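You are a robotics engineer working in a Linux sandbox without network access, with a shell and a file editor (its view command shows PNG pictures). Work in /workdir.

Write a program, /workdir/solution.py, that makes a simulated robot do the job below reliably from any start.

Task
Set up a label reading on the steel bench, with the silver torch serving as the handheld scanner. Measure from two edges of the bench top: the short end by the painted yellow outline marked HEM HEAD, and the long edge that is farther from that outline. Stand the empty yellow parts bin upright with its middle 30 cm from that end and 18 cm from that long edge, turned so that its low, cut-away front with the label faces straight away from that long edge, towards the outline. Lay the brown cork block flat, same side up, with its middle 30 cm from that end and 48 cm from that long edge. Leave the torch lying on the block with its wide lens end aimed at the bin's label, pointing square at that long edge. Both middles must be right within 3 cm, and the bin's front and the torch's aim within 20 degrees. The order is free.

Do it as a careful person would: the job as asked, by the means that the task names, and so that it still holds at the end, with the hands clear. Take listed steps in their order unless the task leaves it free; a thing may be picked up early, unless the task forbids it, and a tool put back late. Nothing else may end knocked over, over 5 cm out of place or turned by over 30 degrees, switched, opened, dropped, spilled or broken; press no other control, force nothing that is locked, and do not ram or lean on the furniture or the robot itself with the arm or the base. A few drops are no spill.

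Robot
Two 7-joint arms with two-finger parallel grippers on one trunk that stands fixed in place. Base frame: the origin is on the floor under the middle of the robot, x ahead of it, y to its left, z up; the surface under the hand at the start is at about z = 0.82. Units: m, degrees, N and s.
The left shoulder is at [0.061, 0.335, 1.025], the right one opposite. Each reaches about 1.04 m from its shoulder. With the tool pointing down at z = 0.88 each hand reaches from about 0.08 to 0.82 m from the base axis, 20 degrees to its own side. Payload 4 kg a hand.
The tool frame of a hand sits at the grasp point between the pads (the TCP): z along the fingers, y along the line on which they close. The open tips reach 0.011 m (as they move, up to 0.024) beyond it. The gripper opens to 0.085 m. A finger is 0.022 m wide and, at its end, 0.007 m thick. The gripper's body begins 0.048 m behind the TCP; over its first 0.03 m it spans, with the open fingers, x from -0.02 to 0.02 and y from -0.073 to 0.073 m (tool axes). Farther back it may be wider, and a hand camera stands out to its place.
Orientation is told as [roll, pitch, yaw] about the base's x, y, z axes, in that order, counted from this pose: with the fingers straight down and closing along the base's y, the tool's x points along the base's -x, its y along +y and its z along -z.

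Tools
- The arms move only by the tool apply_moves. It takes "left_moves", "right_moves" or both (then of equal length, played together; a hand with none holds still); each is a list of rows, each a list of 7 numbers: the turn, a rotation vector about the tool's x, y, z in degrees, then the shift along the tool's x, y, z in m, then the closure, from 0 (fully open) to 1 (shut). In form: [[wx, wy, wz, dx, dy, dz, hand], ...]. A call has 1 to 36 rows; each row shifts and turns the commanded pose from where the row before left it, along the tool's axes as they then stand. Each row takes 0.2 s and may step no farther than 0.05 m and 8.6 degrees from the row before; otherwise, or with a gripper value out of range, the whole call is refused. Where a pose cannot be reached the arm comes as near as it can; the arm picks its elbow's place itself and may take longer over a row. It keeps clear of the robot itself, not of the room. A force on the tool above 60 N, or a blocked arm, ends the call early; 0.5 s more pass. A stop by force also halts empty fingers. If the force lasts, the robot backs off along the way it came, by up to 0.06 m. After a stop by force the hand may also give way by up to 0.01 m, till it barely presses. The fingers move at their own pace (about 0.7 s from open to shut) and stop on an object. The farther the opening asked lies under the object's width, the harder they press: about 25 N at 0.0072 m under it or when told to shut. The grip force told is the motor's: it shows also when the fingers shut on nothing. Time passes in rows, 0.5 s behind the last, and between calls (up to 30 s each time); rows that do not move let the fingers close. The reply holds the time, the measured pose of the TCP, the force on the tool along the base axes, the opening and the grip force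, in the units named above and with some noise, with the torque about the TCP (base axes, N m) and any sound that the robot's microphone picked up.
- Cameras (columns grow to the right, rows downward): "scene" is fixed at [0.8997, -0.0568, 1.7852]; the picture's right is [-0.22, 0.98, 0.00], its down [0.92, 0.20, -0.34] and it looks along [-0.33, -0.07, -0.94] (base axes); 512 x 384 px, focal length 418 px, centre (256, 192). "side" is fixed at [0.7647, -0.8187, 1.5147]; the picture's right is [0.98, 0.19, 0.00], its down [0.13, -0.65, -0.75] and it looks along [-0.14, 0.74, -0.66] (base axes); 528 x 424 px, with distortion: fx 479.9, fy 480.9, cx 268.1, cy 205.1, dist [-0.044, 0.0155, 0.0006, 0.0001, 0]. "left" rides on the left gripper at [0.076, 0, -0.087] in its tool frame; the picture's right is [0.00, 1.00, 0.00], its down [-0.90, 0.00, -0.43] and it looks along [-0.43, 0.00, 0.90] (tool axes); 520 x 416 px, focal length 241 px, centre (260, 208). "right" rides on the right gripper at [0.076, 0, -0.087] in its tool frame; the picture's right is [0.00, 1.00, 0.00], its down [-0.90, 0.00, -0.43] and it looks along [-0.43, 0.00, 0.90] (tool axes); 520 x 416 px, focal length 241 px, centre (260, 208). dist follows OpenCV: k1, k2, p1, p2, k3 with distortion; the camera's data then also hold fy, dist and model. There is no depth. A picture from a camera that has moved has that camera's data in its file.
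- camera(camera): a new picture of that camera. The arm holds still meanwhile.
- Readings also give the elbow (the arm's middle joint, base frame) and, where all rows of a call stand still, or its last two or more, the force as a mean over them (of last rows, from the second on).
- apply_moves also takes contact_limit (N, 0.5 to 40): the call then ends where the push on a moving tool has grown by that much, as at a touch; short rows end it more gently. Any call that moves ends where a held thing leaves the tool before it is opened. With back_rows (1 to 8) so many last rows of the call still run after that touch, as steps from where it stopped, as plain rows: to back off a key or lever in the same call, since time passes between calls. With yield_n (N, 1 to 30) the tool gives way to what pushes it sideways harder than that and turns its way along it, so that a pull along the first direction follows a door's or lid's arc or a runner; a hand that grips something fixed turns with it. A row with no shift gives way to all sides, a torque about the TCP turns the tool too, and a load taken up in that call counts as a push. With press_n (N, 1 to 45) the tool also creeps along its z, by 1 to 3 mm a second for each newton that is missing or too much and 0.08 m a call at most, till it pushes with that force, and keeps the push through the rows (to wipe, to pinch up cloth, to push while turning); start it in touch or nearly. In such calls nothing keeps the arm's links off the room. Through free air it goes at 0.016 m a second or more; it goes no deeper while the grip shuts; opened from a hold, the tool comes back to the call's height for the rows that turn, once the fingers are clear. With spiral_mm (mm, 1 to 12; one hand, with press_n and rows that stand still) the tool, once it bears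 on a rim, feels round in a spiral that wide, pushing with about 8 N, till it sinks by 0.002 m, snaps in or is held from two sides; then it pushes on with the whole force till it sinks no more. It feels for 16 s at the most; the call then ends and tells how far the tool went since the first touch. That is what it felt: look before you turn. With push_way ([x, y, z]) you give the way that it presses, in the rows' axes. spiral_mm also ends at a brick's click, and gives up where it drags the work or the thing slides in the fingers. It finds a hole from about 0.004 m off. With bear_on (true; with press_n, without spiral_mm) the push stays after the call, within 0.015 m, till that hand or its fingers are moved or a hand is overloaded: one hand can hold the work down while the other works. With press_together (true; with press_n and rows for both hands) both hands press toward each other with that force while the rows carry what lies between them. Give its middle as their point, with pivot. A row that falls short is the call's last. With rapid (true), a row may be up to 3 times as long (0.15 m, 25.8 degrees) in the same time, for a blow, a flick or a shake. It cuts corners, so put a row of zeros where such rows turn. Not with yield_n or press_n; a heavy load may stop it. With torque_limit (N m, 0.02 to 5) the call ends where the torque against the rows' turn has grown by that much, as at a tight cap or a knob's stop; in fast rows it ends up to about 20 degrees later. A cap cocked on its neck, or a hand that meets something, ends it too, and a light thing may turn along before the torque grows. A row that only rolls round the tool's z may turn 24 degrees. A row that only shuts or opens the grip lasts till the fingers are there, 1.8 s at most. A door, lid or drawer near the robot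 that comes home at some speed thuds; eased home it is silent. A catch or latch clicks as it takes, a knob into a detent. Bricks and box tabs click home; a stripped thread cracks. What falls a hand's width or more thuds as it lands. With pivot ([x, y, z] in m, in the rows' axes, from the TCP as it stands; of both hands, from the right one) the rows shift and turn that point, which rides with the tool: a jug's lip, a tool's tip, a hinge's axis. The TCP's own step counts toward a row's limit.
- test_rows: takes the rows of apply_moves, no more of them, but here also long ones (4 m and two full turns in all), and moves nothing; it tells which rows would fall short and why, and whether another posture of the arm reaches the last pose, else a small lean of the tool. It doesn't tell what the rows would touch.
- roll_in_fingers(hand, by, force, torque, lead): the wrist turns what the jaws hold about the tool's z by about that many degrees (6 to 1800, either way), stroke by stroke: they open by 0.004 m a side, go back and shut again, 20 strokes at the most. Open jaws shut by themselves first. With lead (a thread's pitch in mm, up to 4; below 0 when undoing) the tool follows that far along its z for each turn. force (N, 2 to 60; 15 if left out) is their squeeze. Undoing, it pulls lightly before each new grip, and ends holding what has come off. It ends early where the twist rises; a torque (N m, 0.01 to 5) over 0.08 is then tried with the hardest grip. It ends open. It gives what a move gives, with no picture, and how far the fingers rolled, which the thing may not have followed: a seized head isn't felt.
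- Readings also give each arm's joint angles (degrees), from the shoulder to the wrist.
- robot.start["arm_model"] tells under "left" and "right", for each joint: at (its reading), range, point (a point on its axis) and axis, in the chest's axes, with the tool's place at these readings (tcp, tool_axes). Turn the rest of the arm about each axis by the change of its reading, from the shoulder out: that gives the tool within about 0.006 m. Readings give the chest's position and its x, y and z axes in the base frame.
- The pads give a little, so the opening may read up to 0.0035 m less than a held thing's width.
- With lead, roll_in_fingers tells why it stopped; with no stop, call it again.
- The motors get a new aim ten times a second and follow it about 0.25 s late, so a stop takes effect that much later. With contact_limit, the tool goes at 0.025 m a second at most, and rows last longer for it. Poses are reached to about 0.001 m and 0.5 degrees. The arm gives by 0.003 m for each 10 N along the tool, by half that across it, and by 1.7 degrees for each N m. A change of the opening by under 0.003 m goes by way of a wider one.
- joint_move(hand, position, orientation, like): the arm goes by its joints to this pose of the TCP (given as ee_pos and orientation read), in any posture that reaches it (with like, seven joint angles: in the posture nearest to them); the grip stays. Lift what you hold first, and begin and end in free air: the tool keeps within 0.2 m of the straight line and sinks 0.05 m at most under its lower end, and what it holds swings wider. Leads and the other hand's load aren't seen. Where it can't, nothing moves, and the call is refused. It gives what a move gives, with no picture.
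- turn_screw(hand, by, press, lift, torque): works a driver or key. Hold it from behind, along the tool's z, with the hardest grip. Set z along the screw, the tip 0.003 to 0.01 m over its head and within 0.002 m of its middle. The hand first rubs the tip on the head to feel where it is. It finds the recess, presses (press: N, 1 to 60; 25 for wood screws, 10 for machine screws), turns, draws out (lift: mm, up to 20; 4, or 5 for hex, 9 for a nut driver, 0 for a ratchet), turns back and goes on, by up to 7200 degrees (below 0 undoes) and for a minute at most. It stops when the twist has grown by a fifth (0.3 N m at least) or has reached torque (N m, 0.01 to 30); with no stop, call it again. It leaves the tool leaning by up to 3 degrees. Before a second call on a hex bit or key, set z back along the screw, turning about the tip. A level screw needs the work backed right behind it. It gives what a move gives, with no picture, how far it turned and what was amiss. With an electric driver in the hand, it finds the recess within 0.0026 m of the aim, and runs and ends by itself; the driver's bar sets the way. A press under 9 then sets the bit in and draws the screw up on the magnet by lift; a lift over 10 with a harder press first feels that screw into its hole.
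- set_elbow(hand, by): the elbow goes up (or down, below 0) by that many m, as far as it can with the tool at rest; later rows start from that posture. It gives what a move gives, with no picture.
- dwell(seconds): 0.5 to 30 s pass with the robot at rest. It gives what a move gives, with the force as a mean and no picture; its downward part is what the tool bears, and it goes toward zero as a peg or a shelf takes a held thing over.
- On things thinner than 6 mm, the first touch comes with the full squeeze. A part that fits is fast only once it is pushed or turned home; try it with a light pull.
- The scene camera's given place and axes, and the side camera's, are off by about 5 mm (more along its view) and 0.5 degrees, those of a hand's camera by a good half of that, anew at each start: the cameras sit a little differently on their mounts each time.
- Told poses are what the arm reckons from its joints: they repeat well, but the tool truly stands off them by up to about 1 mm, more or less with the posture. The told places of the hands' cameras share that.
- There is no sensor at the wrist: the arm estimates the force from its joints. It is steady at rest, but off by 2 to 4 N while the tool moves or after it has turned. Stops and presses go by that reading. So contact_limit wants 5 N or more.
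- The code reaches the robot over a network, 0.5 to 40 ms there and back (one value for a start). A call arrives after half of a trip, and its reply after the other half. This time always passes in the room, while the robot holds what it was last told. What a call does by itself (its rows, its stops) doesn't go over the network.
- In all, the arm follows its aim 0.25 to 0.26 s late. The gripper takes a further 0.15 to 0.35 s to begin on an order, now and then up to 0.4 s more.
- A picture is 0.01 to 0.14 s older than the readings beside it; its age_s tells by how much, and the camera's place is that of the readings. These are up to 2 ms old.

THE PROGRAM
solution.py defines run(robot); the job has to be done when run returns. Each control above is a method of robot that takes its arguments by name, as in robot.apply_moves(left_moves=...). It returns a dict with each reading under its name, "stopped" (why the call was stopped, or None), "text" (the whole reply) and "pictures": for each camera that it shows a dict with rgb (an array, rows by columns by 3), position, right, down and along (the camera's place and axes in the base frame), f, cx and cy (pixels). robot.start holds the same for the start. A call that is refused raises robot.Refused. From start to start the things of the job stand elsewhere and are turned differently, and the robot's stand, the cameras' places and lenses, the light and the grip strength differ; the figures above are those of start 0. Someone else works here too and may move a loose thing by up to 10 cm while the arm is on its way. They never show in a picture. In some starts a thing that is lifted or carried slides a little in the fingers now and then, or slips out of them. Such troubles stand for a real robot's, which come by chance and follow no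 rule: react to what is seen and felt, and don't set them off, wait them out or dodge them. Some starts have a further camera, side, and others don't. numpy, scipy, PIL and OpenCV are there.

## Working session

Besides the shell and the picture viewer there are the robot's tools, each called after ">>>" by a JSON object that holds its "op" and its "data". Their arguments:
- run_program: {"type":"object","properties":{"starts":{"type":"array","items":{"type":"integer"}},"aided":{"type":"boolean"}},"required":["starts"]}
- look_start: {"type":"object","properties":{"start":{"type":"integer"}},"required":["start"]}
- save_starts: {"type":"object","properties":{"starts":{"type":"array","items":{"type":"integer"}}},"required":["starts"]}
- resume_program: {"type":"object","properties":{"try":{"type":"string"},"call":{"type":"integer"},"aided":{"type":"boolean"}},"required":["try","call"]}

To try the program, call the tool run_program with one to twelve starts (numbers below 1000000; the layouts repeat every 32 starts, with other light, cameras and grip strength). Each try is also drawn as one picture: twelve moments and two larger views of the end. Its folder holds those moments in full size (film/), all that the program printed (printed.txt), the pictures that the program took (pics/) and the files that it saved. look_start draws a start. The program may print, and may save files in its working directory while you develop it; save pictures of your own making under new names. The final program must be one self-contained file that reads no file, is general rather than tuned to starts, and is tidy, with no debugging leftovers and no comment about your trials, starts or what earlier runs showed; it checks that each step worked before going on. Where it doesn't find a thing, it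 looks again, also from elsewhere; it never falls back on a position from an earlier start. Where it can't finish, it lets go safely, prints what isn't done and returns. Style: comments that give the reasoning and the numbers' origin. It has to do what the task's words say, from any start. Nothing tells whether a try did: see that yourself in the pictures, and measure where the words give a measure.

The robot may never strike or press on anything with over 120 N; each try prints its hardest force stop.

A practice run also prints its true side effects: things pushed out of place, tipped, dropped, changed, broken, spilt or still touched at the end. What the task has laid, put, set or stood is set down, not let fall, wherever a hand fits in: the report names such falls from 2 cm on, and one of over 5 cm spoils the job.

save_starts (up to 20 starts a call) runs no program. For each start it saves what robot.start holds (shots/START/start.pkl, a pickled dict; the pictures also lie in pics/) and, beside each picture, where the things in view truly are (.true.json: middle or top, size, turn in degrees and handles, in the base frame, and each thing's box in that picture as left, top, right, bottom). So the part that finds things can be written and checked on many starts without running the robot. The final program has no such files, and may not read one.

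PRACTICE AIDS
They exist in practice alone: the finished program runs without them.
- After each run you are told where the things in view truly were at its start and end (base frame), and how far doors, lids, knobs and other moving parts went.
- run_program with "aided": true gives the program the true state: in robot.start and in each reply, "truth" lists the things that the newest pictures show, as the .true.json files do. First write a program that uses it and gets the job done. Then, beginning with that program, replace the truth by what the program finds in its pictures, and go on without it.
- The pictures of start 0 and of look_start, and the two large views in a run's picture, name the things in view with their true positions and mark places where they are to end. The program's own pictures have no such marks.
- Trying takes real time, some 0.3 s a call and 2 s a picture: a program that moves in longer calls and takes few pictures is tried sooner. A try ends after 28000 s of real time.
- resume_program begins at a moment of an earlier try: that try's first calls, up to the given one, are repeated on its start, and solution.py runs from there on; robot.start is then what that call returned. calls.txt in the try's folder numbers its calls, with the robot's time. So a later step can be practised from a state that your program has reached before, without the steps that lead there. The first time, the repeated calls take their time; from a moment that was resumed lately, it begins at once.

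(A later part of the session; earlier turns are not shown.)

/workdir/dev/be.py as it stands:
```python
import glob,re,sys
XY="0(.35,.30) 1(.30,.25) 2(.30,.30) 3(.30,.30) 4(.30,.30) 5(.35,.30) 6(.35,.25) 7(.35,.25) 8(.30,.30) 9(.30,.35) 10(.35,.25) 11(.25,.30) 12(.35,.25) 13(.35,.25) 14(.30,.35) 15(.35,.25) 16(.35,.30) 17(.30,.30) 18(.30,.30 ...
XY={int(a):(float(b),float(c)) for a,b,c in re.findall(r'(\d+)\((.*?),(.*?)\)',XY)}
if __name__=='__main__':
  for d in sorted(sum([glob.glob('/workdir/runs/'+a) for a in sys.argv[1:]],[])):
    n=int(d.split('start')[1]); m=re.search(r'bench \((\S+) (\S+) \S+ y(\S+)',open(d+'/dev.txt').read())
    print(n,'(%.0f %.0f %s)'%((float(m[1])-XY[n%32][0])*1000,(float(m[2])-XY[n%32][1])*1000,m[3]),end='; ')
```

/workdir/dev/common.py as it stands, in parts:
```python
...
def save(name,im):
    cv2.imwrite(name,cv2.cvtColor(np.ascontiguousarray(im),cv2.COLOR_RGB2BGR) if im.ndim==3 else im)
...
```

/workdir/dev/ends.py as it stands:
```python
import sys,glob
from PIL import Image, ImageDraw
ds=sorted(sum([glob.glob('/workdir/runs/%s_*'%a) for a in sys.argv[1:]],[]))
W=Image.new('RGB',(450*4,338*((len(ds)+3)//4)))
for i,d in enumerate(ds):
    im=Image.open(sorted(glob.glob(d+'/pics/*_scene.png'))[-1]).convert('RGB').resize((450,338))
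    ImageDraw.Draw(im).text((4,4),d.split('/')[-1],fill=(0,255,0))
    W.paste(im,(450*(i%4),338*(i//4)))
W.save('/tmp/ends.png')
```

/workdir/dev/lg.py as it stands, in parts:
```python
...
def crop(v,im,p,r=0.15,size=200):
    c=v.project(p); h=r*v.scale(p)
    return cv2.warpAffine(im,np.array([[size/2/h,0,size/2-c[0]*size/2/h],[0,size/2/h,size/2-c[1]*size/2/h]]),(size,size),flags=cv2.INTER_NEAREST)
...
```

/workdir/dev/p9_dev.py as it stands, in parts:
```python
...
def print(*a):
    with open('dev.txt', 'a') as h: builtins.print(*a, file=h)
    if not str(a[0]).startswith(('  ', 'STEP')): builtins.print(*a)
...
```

>>> {"op": "run_program", "data": {"starts": [6422,6423,6424,6425,6426,6427,6428,6429,6430,6431]}}

```text
start 6422: the program ran to its end; ended at 141 s after 82 calls; force stops 0; side effects: none; picture: runs/030_start6422/film.png
truly, at the start (base frame, m): parts bin middle [0.671, 0.065, 0.882], turned 50.0 degrees; sanding block middle [0.782, -0.152, 0.835], turned -90.0 degrees; torch middle [0.53, -0.237, 0.842], turned 108.0 degrees; cross screwdriver middle [0.483, -0.45, 0.835], turned -90.0 degrees; 58 mm bevelled hem roller middle [0.66, -0.38, 0.845], turned -90.0 degrees
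truly, at the end (base frame, m): parts bin middle [0.472, -0.001, 0.882], turned 90.0 degrees; sanding block middle [0.774, -0.001, 0.835], turned 180.0 degrees; torch middle [0.786, -0.001, 0.871], turned 180.0 degrees; cross screwdriver middle [0.483, -0.45, 0.835], turned -90.0 degrees; 50 mm flat hem roller middle [0.66, -0.527, 0.845], turned -90.0 degrees; 50 mm bevelled hem roller middle [0.66, -0.453, 0.845], turned -90.0 degrees; locating pin middle [0.66, -0.709, 0.868], turned -90.0 degrees; roller rack middle [0.66, -0.49, 0.843], turned -90.0 degrees; 58 mm bevelled hem roller middle [0.66, -0.38, 0.845], turned -90.0 degrees; pin block middle [0.66, -0.765, 0.837], turned -90.0 degrees
The bin, the block and the torch are in place.

start 6423: the program ran to its end; ended at 140 s after 85 calls; force stops 0; side effects: none; picture: runs/030_start6423/film.png
truly, at the start (base frame, m): parts bin middle [0.621, 0.185, 0.882], turned 50.0 degrees; sanding block middle [0.683, -0.205, 0.835], turned -90.0 degrees; torch middle [0.456, -0.149, 0.842], turned 132.0 degrees; cross screwdriver middle [0.492, -0.45, 0.835], turned -90.0 degrees; 58 mm bevelled hem roller middle [0.66, -0.38, 0.845], turned -90.0 degrees; 50 mm bevelled hem roller middle [0.66, -0.453, 0.845], turned -90.0 degrees; roller rack middle [0.66, -0.49, 0.843], turned -90.0 degrees; 50 mm flat hem roller middle [0.66, -0.527, 0.845], turned -90.0 degrees
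truly, at the end (base frame, m): parts bin middle [0.487, -0.005, 0.882], turned 90.0 degrees; sanding block middle [0.785, -0.004, 0.835], turned -180.0 degrees; torch middle [0.794, -0.003, 0.871], turned 180.0 degrees; cross screwdriver middle [0.492, -0.45, 0.835], turned -90.0 degrees; 50 mm flat hem roller middle [0.66, -0.527, 0.845], turned -90.0 degrees; 50 mm bevelled hem roller middle [0.66, -0.453, 0.845], turned -90.0 degrees; locating pin middle [0.66, -0.709, 0.868], turned -90.0 degrees; roller rack middle [0.66, -0.49, 0.843], turned -90.0 degrees; locating pin middle [0.66, -0.746, 0.868], turned -90.0 degrees; 58 mm bevelled hem roller middle [0.66, -0.38, 0.845], turned -90.0 degrees; locating pin middle [0.66, -0.784, 0.868], turned -90.0 degrees; pin block middle [0.66, -0.765, 0.837], turned -90.0 degrees
The bin, the block and the torch are in place.

start 6424: the program ran to its end; ended at 147 s after 85 calls; force stops 0; side effects: none; picture: runs/030_start6424/film.png
truly, at the start (base frame, m): parts bin middle [0.563, 0.122, 0.882], turned 50.0 degrees; sanding block middle [0.648, -0.238, 0.835], turned -90.0 degrees; torch middle [0.375, -0.278, 0.842], turned -140.0 degrees; cross screwdriver middle [0.35, -0.527, 0.835], turned -90.0 degrees; 58 mm bevelled hem roller middle [0.61, -0.38, 0.845], turned -90.0 degrees; 50 mm bevelled hem roller middle [0.61, -0.453, 0.845], turned -90.0 degrees
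truly, at the end (base frame, m): parts bin middle [0.435, 0.004, 0.882], turned 90.0 degrees; sanding block middle [0.738, 0.002, 0.835], turned 0.0 degrees; torch middle [0.748, 0.006, 0.871], turned 178.0 degrees; cross screwdriver middle [0.35, -0.527, 0.835], turned -90.0 degrees; 50 mm flat hem roller middle [0.61, -0.527, 0.845], turned -90.0 degrees; 50 mm bevelled hem roller middle [0.61, -0.453, 0.845], turned -90.0 degrees; locating pin middle [0.61, -0.709, 0.868], turned -90.0 degrees; roller rack middle [0.61, -0.49, 0.843], turned -90.0 degrees; locating pin middle [0.61, -0.746, 0.868], turned -90.0 degrees; 58 mm bevelled hem roller middle [0.61, -0.38, 0.845], turned -90.0 degrees; locating pin middle [0.61, -0.784, 0.868], turned -90.0 degrees; pin block middle [0.61, -0.765, 0.837], turned -90.0 degrees; locating pin middle [0.554, -0.825, 0.826], turned -176.0 degrees
The bin, the block and the torch are in place.

start 6425: the program ran to its end; ended at 180 s after 106 calls; force stops 0; side effects: none; picture: runs/030_start6425/film.png
truly, at the start (base frame, m): parts bin middle [0.639, 0.124, 0.882], turned 50.0 degrees; sanding block middle [0.608, -0.145, 0.835], turned -90.0 degrees; torch middle [0.445, -0.263, 0.842], turned 12.0 degrees; 58 mm bevelled hem roller middle [0.66, -0.38, 0.845], turned -90.0 degrees; cross screwdriver middle [0.4, -0.513, 0.835], turned -90.0 degrees; 50 mm bevelled hem roller middle [0.66, -0.453, 0.845], turned -90.0 degrees
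truly, at the end (base frame, m): parts bin middle [0.489, -0.004, 0.882], turned 90.0 degrees; sanding block middle [0.789, -0.007, 0.835], turned 180.0 degrees; torch middle [0.806, -0.009, 0.871], turned 180.0 degrees; cross screwdriver middle [0.4, -0.513, 0.835], turned -90.0 degrees; 50 mm flat hem roller middle [0.66, -0.527, 0.845], turned -90.0 degrees; 50 mm bevelled hem roller middle [0.66, -0.453, 0.845], turned -90.0 degrees; locating pin middle [0.66, -0.709, 0.868], turned -90.0 degrees; roller rack middle [0.66, -0.49, 0.843], turned -90.0 degrees; 58 mm bevelled hem roller middle [0.66, -0.38, 0.845], turned -90.0 degrees; pin block middle [0.66, -0.765, 0.837], turned -90.0 degrees
The bin, the block and the torch are in place.

start 6426: the program ran to its end; ended at 232 s after 143 calls; force stops 0; side effects: none; picture: runs/030_start6426/film.png
truly, at the start (base frame, m): parts bin middle [0.694, 0.129, 0.882], turned 50.0 degrees; sanding block middle [0.776, -0.251, 0.835], turned -90.0 degrees; torch middle [0.544, -0.136, 0.842], turned -149.0 degrees; cross screwdriver middle [0.495, -0.5, 0.835], turned -90.0 degrees
truly, at the end (base frame, m): parts bin middle [0.527, -0.057, 0.882], turned 90.0 degrees; sanding block middle [0.832, -0.057, 0.835], turned 180.0 degrees; torch middle [0.839, -0.053, 0.871], turned 179.0 degrees; cross screwdriver middle [0.495, -0.5, 0.835], turned -90.0 degrees; 50 mm flat hem roller middle [0.71, -0.577, 0.845], turned -90.0 degrees; 50 mm bevelled hem roller middle [0.71, -0.503, 0.845], turned -90.0 degrees; roller rack middle [0.71, -0.54, 0.843], turned -90.0 degrees; 58 mm bevelled hem roller middle [0.71, -0.43, 0.845], turned -90.0 degrees; locating pin middle [0.71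, -0.759, 0.868], turned -90.0 degrees
The bin, the block and the torch are in place.

start 6427: the program ran to its end; ended at 185 s after 112 calls; force stops 0; side effects: none; picture: runs/030_start6427/film.png
truly, at the start (base frame, m): parts bin middle [0.708, 0.097, 0.882], turned 50.0 degrees; sanding block middle [0.654, -0.172, 0.835], turned -90.0 degrees; torch middle [0.533, -0.125, 0.842], turned -136.0 degrees; cross screwdriver middle [0.4, -0.377, 0.835], turned -90.0 degrees; 58 mm bevelled hem roller middle [0.66, -0.38, 0.845], turned -90.0 degrees; 50 mm bevelled hem roller middle [0.66, -0.453, 0.845], turned -90.0 degrees; roller rack middle [0.66, -0.49, 0.843], turned -90.0 degrees; 50 mm flat hem roller middle [0.66, -0.527, 0.845], turned -90.0 degrees
truly, at the end (base frame, m): parts bin middle [0.487, 0.002, 0.882], turned 90.0 degrees; sanding block middle [0.785, 0.002, 0.835], turned -180.0 degrees; torch middle [0.793, 0.005, 0.871], turned 180.0 degrees; 50 mm flat hem roller middle [0.66, -0.527, 0.845], turned -90.0 degrees; cross screwdriver middle [0.4, -0.377, 0.835], turned -90.0 degrees; 50 mm bevelled hem roller middle [0.66, -0.453, 0.845], turned -90.0 degrees; locating pin middle [0.66, -0.709, 0.868], turned -90.0 degrees; roller rack middle [0.66, -0.49, 0.843], turned -90.0 degrees; 58 mm bevelled hem roller middle [0.66, -0.38, 0.845], turned -90.0 degrees; pin block middle [0.66, -0.765, 0.837], turned -90.0 degrees
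Looking again: the left hand was stopped: stopped in row 10 (left hand): the held thing left the tool; the commanded pose is now the measured one.
The bin, the block and the torch are in place.

start 6428: the program ran to its end; ended at 154 s after 95 calls; force stops 0; side effects: none; picture: runs/030_start6428/film.png
truly, at the start (base frame, m): parts bin middle [0.684, 0.045, 0.882], turned 50.0 degrees; sanding block middle [0.715, -0.176, 0.835], turned -90.0 degrees; torch middle [0.586, -0.323, 0.842], turned -95.0 degrees; cross screwdriver middle [0.45, -0.588, 0.835], turned -90.0 degrees
truly, at the end (base frame, m): parts bin middle [0.53, -0.044, 0.882], turned 90.0 degrees; sanding block middle [0.837, -0.047, 0.835], turned 180.0 degrees; torch middle [0.849, -0.047, 0.871], turned 179.0 degrees; cross screwdriver middle [0.45, -0.588, 0.835], turned -90.0 degrees; 50 mm flat hem roller middle [0.71, -0.577, 0.845], turned -90.0 degrees; 50 mm bevelled hem roller middle [0.71, -0.503, 0.845], turned -90.0 degrees; roller rack middle [0.71, -0.54, 0.843], turned -90.0 degrees; 58 mm bevelled hem roller middle [0.71, -0.43, 0.845], turned -90.0 degrees; locating pin middle [0.71, -0.759, 0.868], turned -90.0 degrees
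Looking again: the right hand was stopped: stopped in row 16 (right hand): the held thing left the tool; the commanded pose is now the measured one.
The bin, the block and the torch are in place.

start 6429: the program ran to its end; ended at 227 s after 132 calls; force stops 0; side effects: none; picture: runs/030_start6429/film.png
truly, at the start (base frame, m): parts bin middle [0.741, 0.083, 0.882], turned 50.0 degrees; sanding block middle [0.864, -0.242, 0.835], turned -90.0 degrees; torch middle [0.613, -0.151, 0.842], turned -3.0 degrees; cross screwdriver middle [0.45, -0.52, 0.835], turned -90.0 degrees; 58 mm bevelled hem roller middle [0.71, -0.38, 0.845], turned -90.0 degrees; 50 mm bevelled hem roller middle [0.71, -0.453, 0.845], turned -90.0 degrees; roller rack middle [0.71, -0.49, 0.843], turned -90.0 degrees; 50 mm flat hem roller middle [0.71, -0.527, 0.845], turned -90.0 degrees
truly, at the end (base frame, m): parts bin middle [0.536, -0.002, 0.882], turned 91.0 degrees; sanding block middle [0.836, -0.002, 0.835], turned -179.0 degrees; torch middle [0.851, -0.002, 0.871], turned 179.0 degrees; cross screwdriver middle [0.45, -0.52, 0.835], turned -90.0 degrees; 50 mm flat hem roller middle [0.71, -0.527, 0.845], turned -90.0 degrees; 50 mm bevelled hem roller middle [0.71, -0.453, 0.845], turned -90.0 degrees; locating pin middle [0.71, -0.709, 0.868], turned -90.0 degrees; roller rack middle [0.71, -0.49, 0.843], turned -90.0 degrees; locating pin middle [0.71, -0.746, 0.868], turned -90.0 degrees; 58 mm bevelled hem roller middle [0.71, -0.38, 0.845], turned -90.0 degrees
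The bin, the block and the torch are in place.

start 6430: the program ran to its end; ended at 155 s after 90 calls; force stops 0; side effects: none; picture: runs/030_start6430/film.png
truly, at the start (base frame, m): parts bin middle [0.659, 0.044, 0.882], turned 50.0 degrees; sanding block middle [0.68, -0.189, 0.835], turned -90.0 degrees; torch middle [0.489, -0.244, 0.842], turned 80.0 degrees; 58 mm bevelled hem roller middle [0.66, -0.38, 0.845], turned -90.0 degrees; cross screwdriver middle [0.4, -0.495, 0.835], turned -90.0 degrees; 50 mm bevelled hem roller middle [0.66, -0.453, 0.845], turned -90.0 degrees; roller rack middle [0.66, -0.49, 0.843], turned -90.0 degrees; 50 mm flat hem roller middle [0.66, -0.527, 0.845], turned -90.0 degrees
truly, at the end (base frame, m): parts bin middle [0.483, 0.0, 0.882], turned 90.0 degrees; sanding block middle [0.788, 0.003, 0.835], turned -180.0 degrees; torch middle [0.799, 0.004, 0.871], turned 180.0 degrees; cross screwdriver middle [0.4, -0.495, 0.835], turned -90.0 degrees; 50 mm flat hem roller middle [0.66, -0.527, 0.845], turned -90.0 degrees; 50 mm bevelled hem roller middle [0.66, -0.453, 0.845], turned -90.0 degrees; locating pin middle [0.66, -0.709, 0.868], turned -90.0 degrees; roller rack middle [0.66, -0.49, 0.843], turned -90.0 degrees; 58 mm bevelled hem roller middle [0.66, -0.38, 0.845], turned -90.0 degrees; pin block middle [0.66, -0.765, 0.837], turned -90.0 degrees
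Looking again: the left hand was stopped: stopped in row 16 (left hand): the held thing left the tool; the commanded pose is now the measured one.
The bin, the block and the torch are in place.

start 6431: the program ran to its end; ended at 220 s after 126 calls; force stops 0; side effects: none; picture: runs/030_start6431/film.png
truly, at the start (base frame, m): parts bin middle [0.656, 0.21, 0.882], turned 50.0 degrees; sanding block middle [0.599, -0.201, 0.835], turned -90.0 degrees; torch middle [0.459, -0.199, 0.842], turned -15.0 degrees; cross screwdriver middle [0.434, -0.4, 0.835], turned -90.0 degrees; 58 mm bevelled hem roller middle [0.61, -0.33, 0.845], turned -90.0 degrees; 50 mm bevelled hem roller middle [0.61, -0.403, 0.845], turned -90.0 degrees; roller rack middle [0.61, -0.44, 0.843], turned -90.0 degrees; 50 mm flat hem roller middle [0.61, -0.477, 0.845], turned -90.0 degrees
truly, at the end (base frame, m): parts bin middle [0.437, 0.05, 0.882], turned 90.0 degrees; sanding block middle [0.726, 0.048, 0.835], turned 0.0 degrees; torch middle [0.736, 0.043, 0.868], turned 177.0 degrees; locating pin middle [0.61, -0.659, 0.868], turned -90.0 degrees; 50 mm flat hem roller middle [0.61, -0.477, 0.845], turned -90.0 degrees; locating pin middle [0.61, -0.696, 0.868], turned -90.0 degrees; cross screwdriver middle [0.434, -0.4, 0.835], turned -90.0 degrees; 50 mm bevelled hem roller middle [0.61, -0.403, 0.845], turned -90.0 degrees; locating pin middle [0.61, -0.734, 0.868], turned -90.0 degrees; roller rack middle [0.61, -0.44, 0.843], turned -90.0 degrees; pin block middle [0.61, -0.715, 0.837], turned -90.0 degrees; 58 mm bevelled hem roller middle [0.61, -0.33, 0.845], turned -90.0 degrees; locating pin middle [0.554, -0.775, 0.826],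 turned -176.0 degrees
Looking again: the fingers do not hold the torch as they should.
Looking again: the left hand was stopped: stopped in row 17 (left hand): the held thing left the tool; the commanded pose is now the measured one.
The bin, the block and the torch are in place.
```

```bash
cd /workdir; python3 dev/ends.py 029 030; cd dev; python3 - <<'E'
from be import XY
import numpy as np
D={12:(.526,-.052,.83,-.056),13:(.526,-.05,.827,-.053),14:(.474,.045,.778,.047),15:(.521,-.046,.829,-.047),16:(.527,.001,.83,-.002),17:(.474,.002,.782,-.003),18:(.476,.006,.782,.005),19:(.475,.046,.773,.05),20:(.527,.046,.832,.044),21:(.437,.046,.736,.046),22:(.472,-.001,.774,-.001),23:(.487,-.005,.785,-.004),24:(.435,.004,.738,.002),25:(.489,-.004,.789,-.007),26:(.527,-.057,.832,-.057),27:(.487,.002,.785,.002),28:(.53,-.044,.837,-.047),29:(.536,-.002,.836,-.002),30:(.483,0,.788,.003),31:(.437,.05,.726,.048),
0:(.529,-.001,.831,-.004),1:(.474,-.05,.781,-.052),2:(.484,-.004,.784,-.004),3:(.476,0,.782,-.001),4:(.473,.002,.782,.002),5:(.528,.001,.835,.001),6:(.526,-.049,.831,-.05),7:(.523,-.05,.825,-.051),8:(.471,-.004,.778,-.005),9:(.476,.046,.785,.046),10:(.53,-.053,.831,-.054),11:(.44,-.004,.735,-.004)}
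e=[(np.hypot(v[0]-XY[k][0]-.18,v[1]-XY[k][1]+.3),np.hypot(v[2]-XY[k][0]-.48,v[3]-XY[k][1]+.3)) for k,v in D.items()]
print(np.max(e,0),np.mean(e,0))
from PIL import Image
import glob
W=Image.new('RGB',(520*3,416*2))
for i,d in enumerate(['029_start6419','030_start6431','028_start6400']):
    p=sorted(glob.glob('/workdir/runs/%s/pics/*.png'%d)); k=max(j for j,q in enumerate(p) if 'scene' in q)
    W.paste(Image.open(p[k-1]),(520*i,0))
p=sorted(glob.glob('/workdir/runs/029_start6416/pics/*.png')); print([q.split('/')[-1] for q in p])
W.crop((0,0,1560,416)).save('/tmp/m.png')
E
cd ..; cmp solution.py dev/bak/final_v3.py && echo same; tr '\n' ';' < runs/029_start6416/calls.txt
```

```text
[0.01077033 0.01140175] [0.00623181 0.00534017]
['000_left.png', '000_right.png', '000_scene.png', '000_side.png', '005_scene.png', '006_side.png', '007_left.png', '008_right.png', '011_left.png', '014_left.png', '027_left.png', '030_scene.png', '031_side.png', '032_left.png', '033_right.png', '036_right.png', '039_right.png', '048_scene.png', '049_side.png', '050_left.png', '051_right.png', '053_right.png', '058_right.png', '061_right.png', '069_right.png', '072_scene.png', '073_side.png', '074_left.png', '075_right.png', '078_right.png', '080_right.png', '086_right.png', '092_right.png', '095_scene.png', '096_side.png', '097_left.png', '098_right.png', '100_right.png', '104_right.png', '116_right.png', '118_scene.png', '119_side.png', '120_left.png', '121_right.png']
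same
1 5.3 s joint_move;2 15.7 s joint_move;3 15.7 s camera;4 15.8 s camera;5 15.9 s camera;6 16.0 s camera;7 21.8 s apply_moves;8 21.8 s camera;9 23.3 s apply_moves;10 24.4 s apply_moves;11 24.4 s camera;12 27.8 s apply_moves;13 29.5 s apply_moves;14 30.6 s apply_moves;15 33.5 s apply_moves;16 34.2 s apply_moves;17 38.5 s apply_moves;18 40.0 s apply_moves;19 41.9 s apply_moves;20 43.2 s apply_moves;21 43.2 s camera;22 47.5 s apply_moves;23 47.5 s camera;24 47.6 s camera;25 47.6 s camera;26 47.7 s camera;27 55.1 s apply_moves;28 55.1 s camera;29 56.9 s apply_moves;30 58.3 s apply_moves;31 58.3 s camera;32 60.2 s apply_moves;33 63.5 s apply_moves;34 65.5 s apply_moves;35 67.0 s apply_moves;36 70.5 s apply_moves;37 70.6 s camera;38 70.6 s camera;39 70.7 s camera;40 70.8 s camera;41 74.7 s apply_moves;42 74.7 s camera;43 78.5 s apply_moves;44 85.1 s apply_moves;45 85.1 s camera;46 87.5 s apply_moves;47 88.9 s apply_moves;48 88.9 s camera;49 90.8 s apply_moves;50 93.2 s apply_moves;51 96.2 s apply_moves;52 97.9 s apply_moves;53 99.4 s apply_moves;54 99.4 s camera;55 103.5 s apply_moves;56 103.5 s camera;57 103.5 s camera;58 103.6 s camera;59 103.7 s camera;60 110.5 s apply_moves;61 110.5 s camera;62 112.3 s apply_moves;63 112.4 s camera;64 115.8 s apply_moves;65 118.4 s apply_moves;66 119.3 s apply_moves;67 123.6 s apply_moves;68 123.6 s camera;69 124.5 s apply_moves;70 128.4 s apply_moves;71 129.9 s apply_moves;72 132.2 s apply_moves;73 132.2 s camera;74 136.0 s apply_moves;75 136.0 s camera;76 136.1 s camera;77 136.2 s camera;78 136.2 s camera;79 142.0 s apply_moves;80 142.0 s camera;81 143.5 s apply_moves;82 145.0 s apply_moves;83 145.0 s camera;84 148.6 s apply_moves;85 150.1 s apply_moves;86 151.6 s apply_moves;87 155.8 s apply_moves;88 156.6 s apply_moves;89 160.2 s apply_moves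;90 161.5 s apply_moves;91 163.4 s apply_moves;92 164.5 s apply_moves;93 164.5 s camera;94 168.4 s apply_moves;95 168.4 s camera;96 168.5 s camera;97 168.5 s camera;98 168.7 s camera;
```

View /tmp/ends.png

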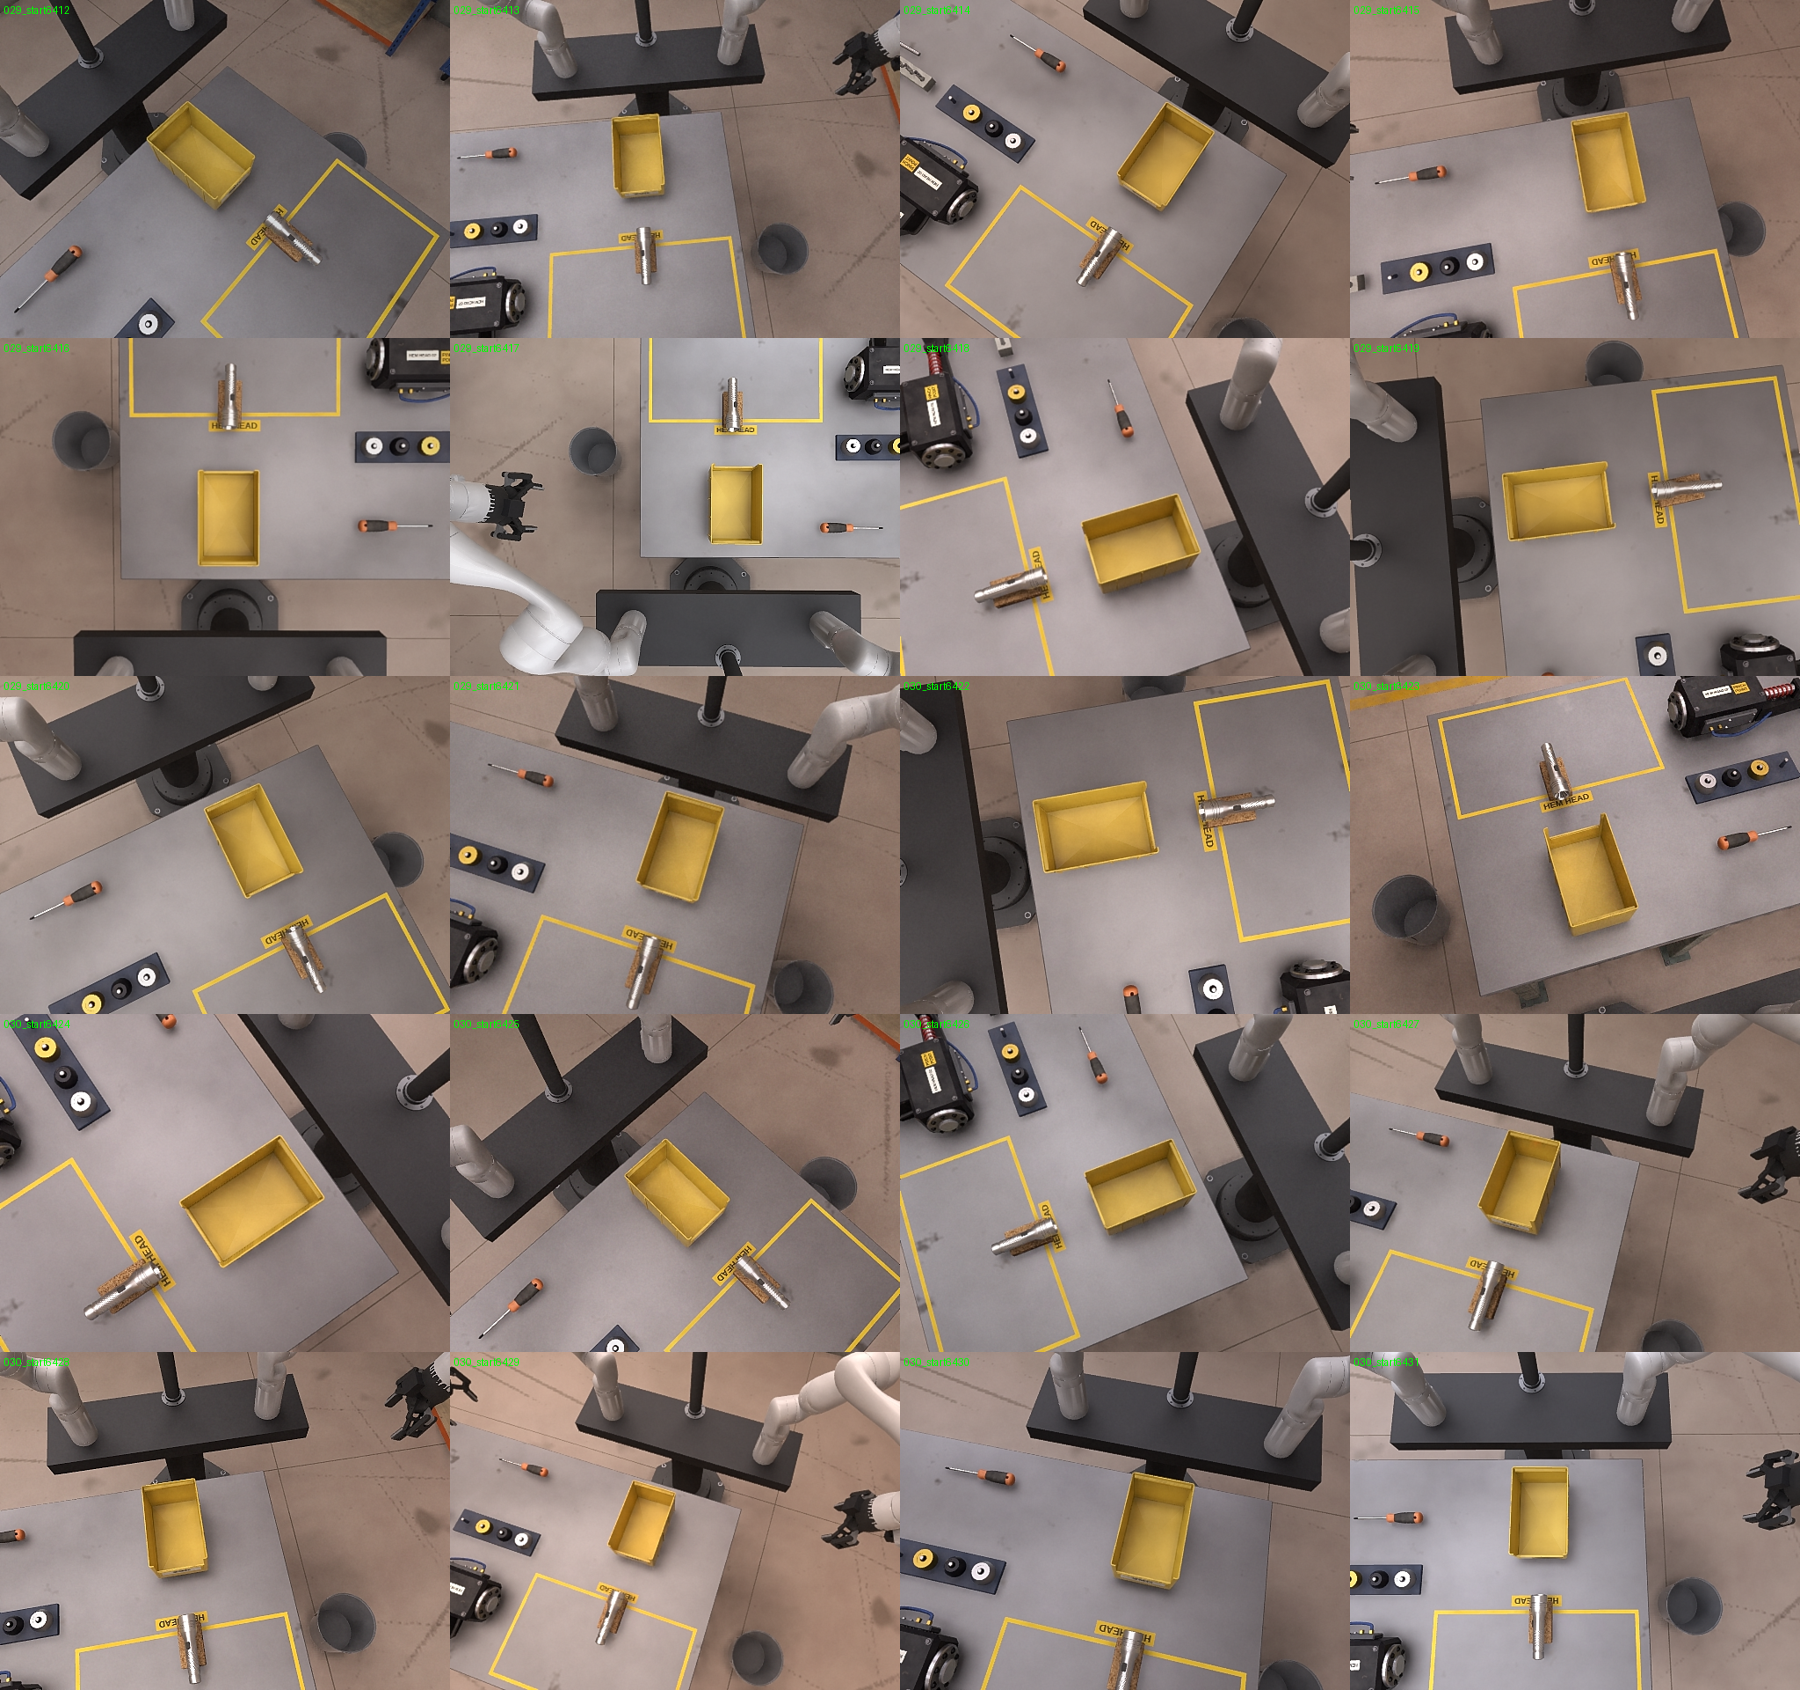

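View /tmp/m.png

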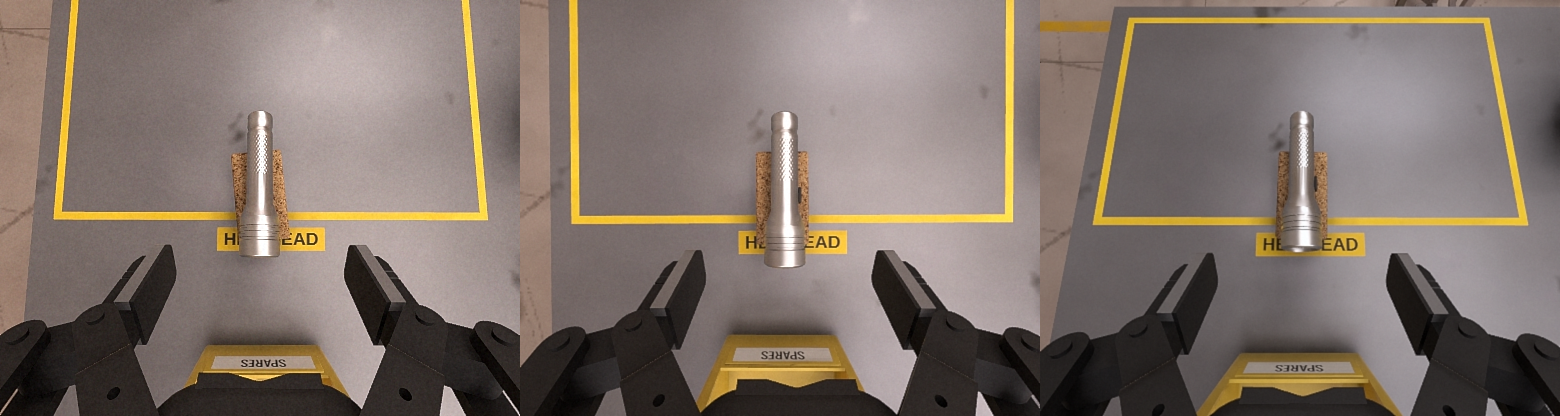

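View /workdir/runs/029_start6416/film.png

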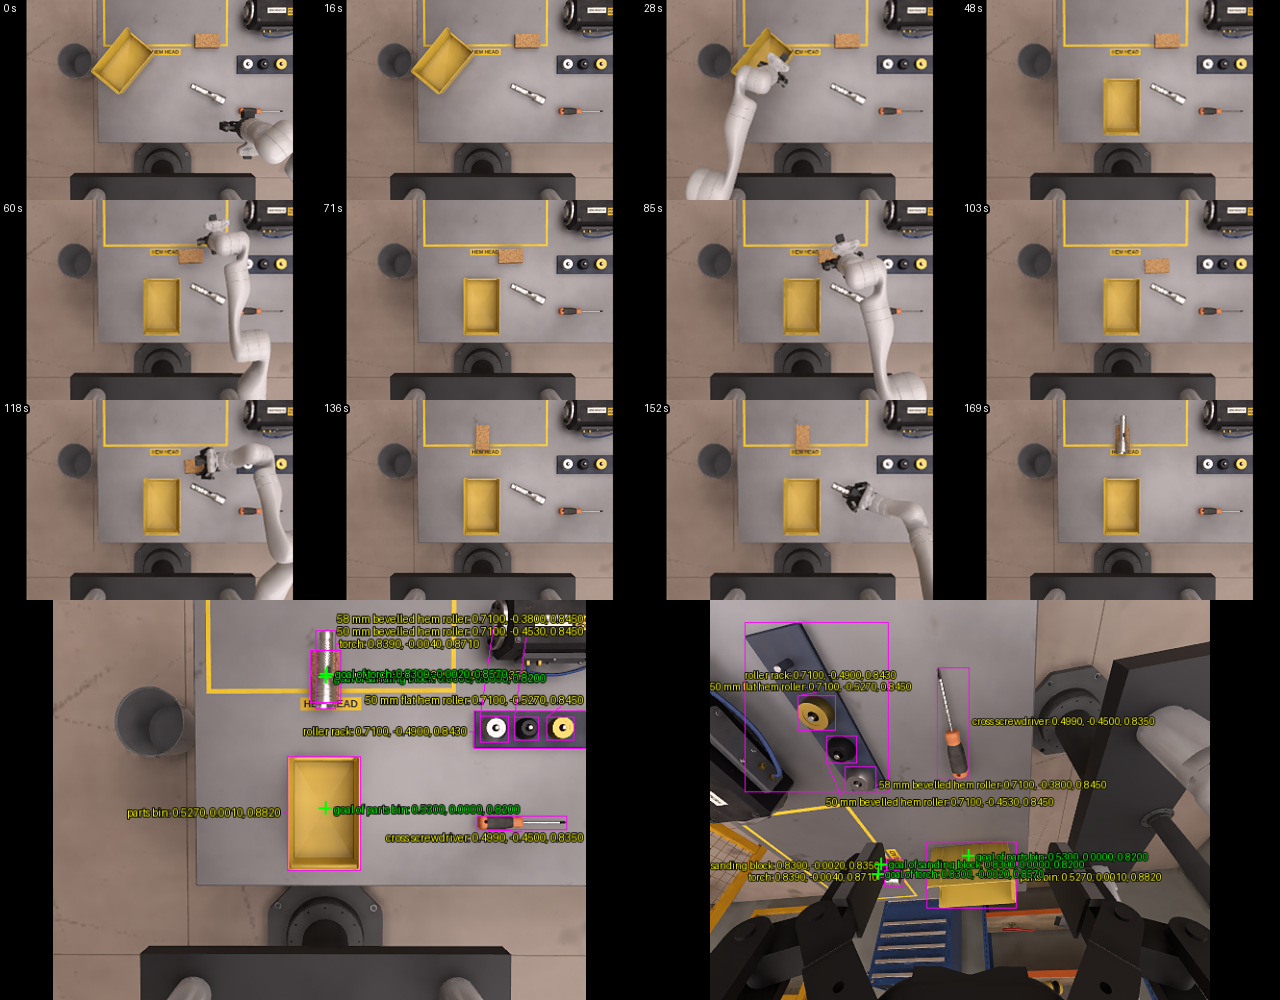

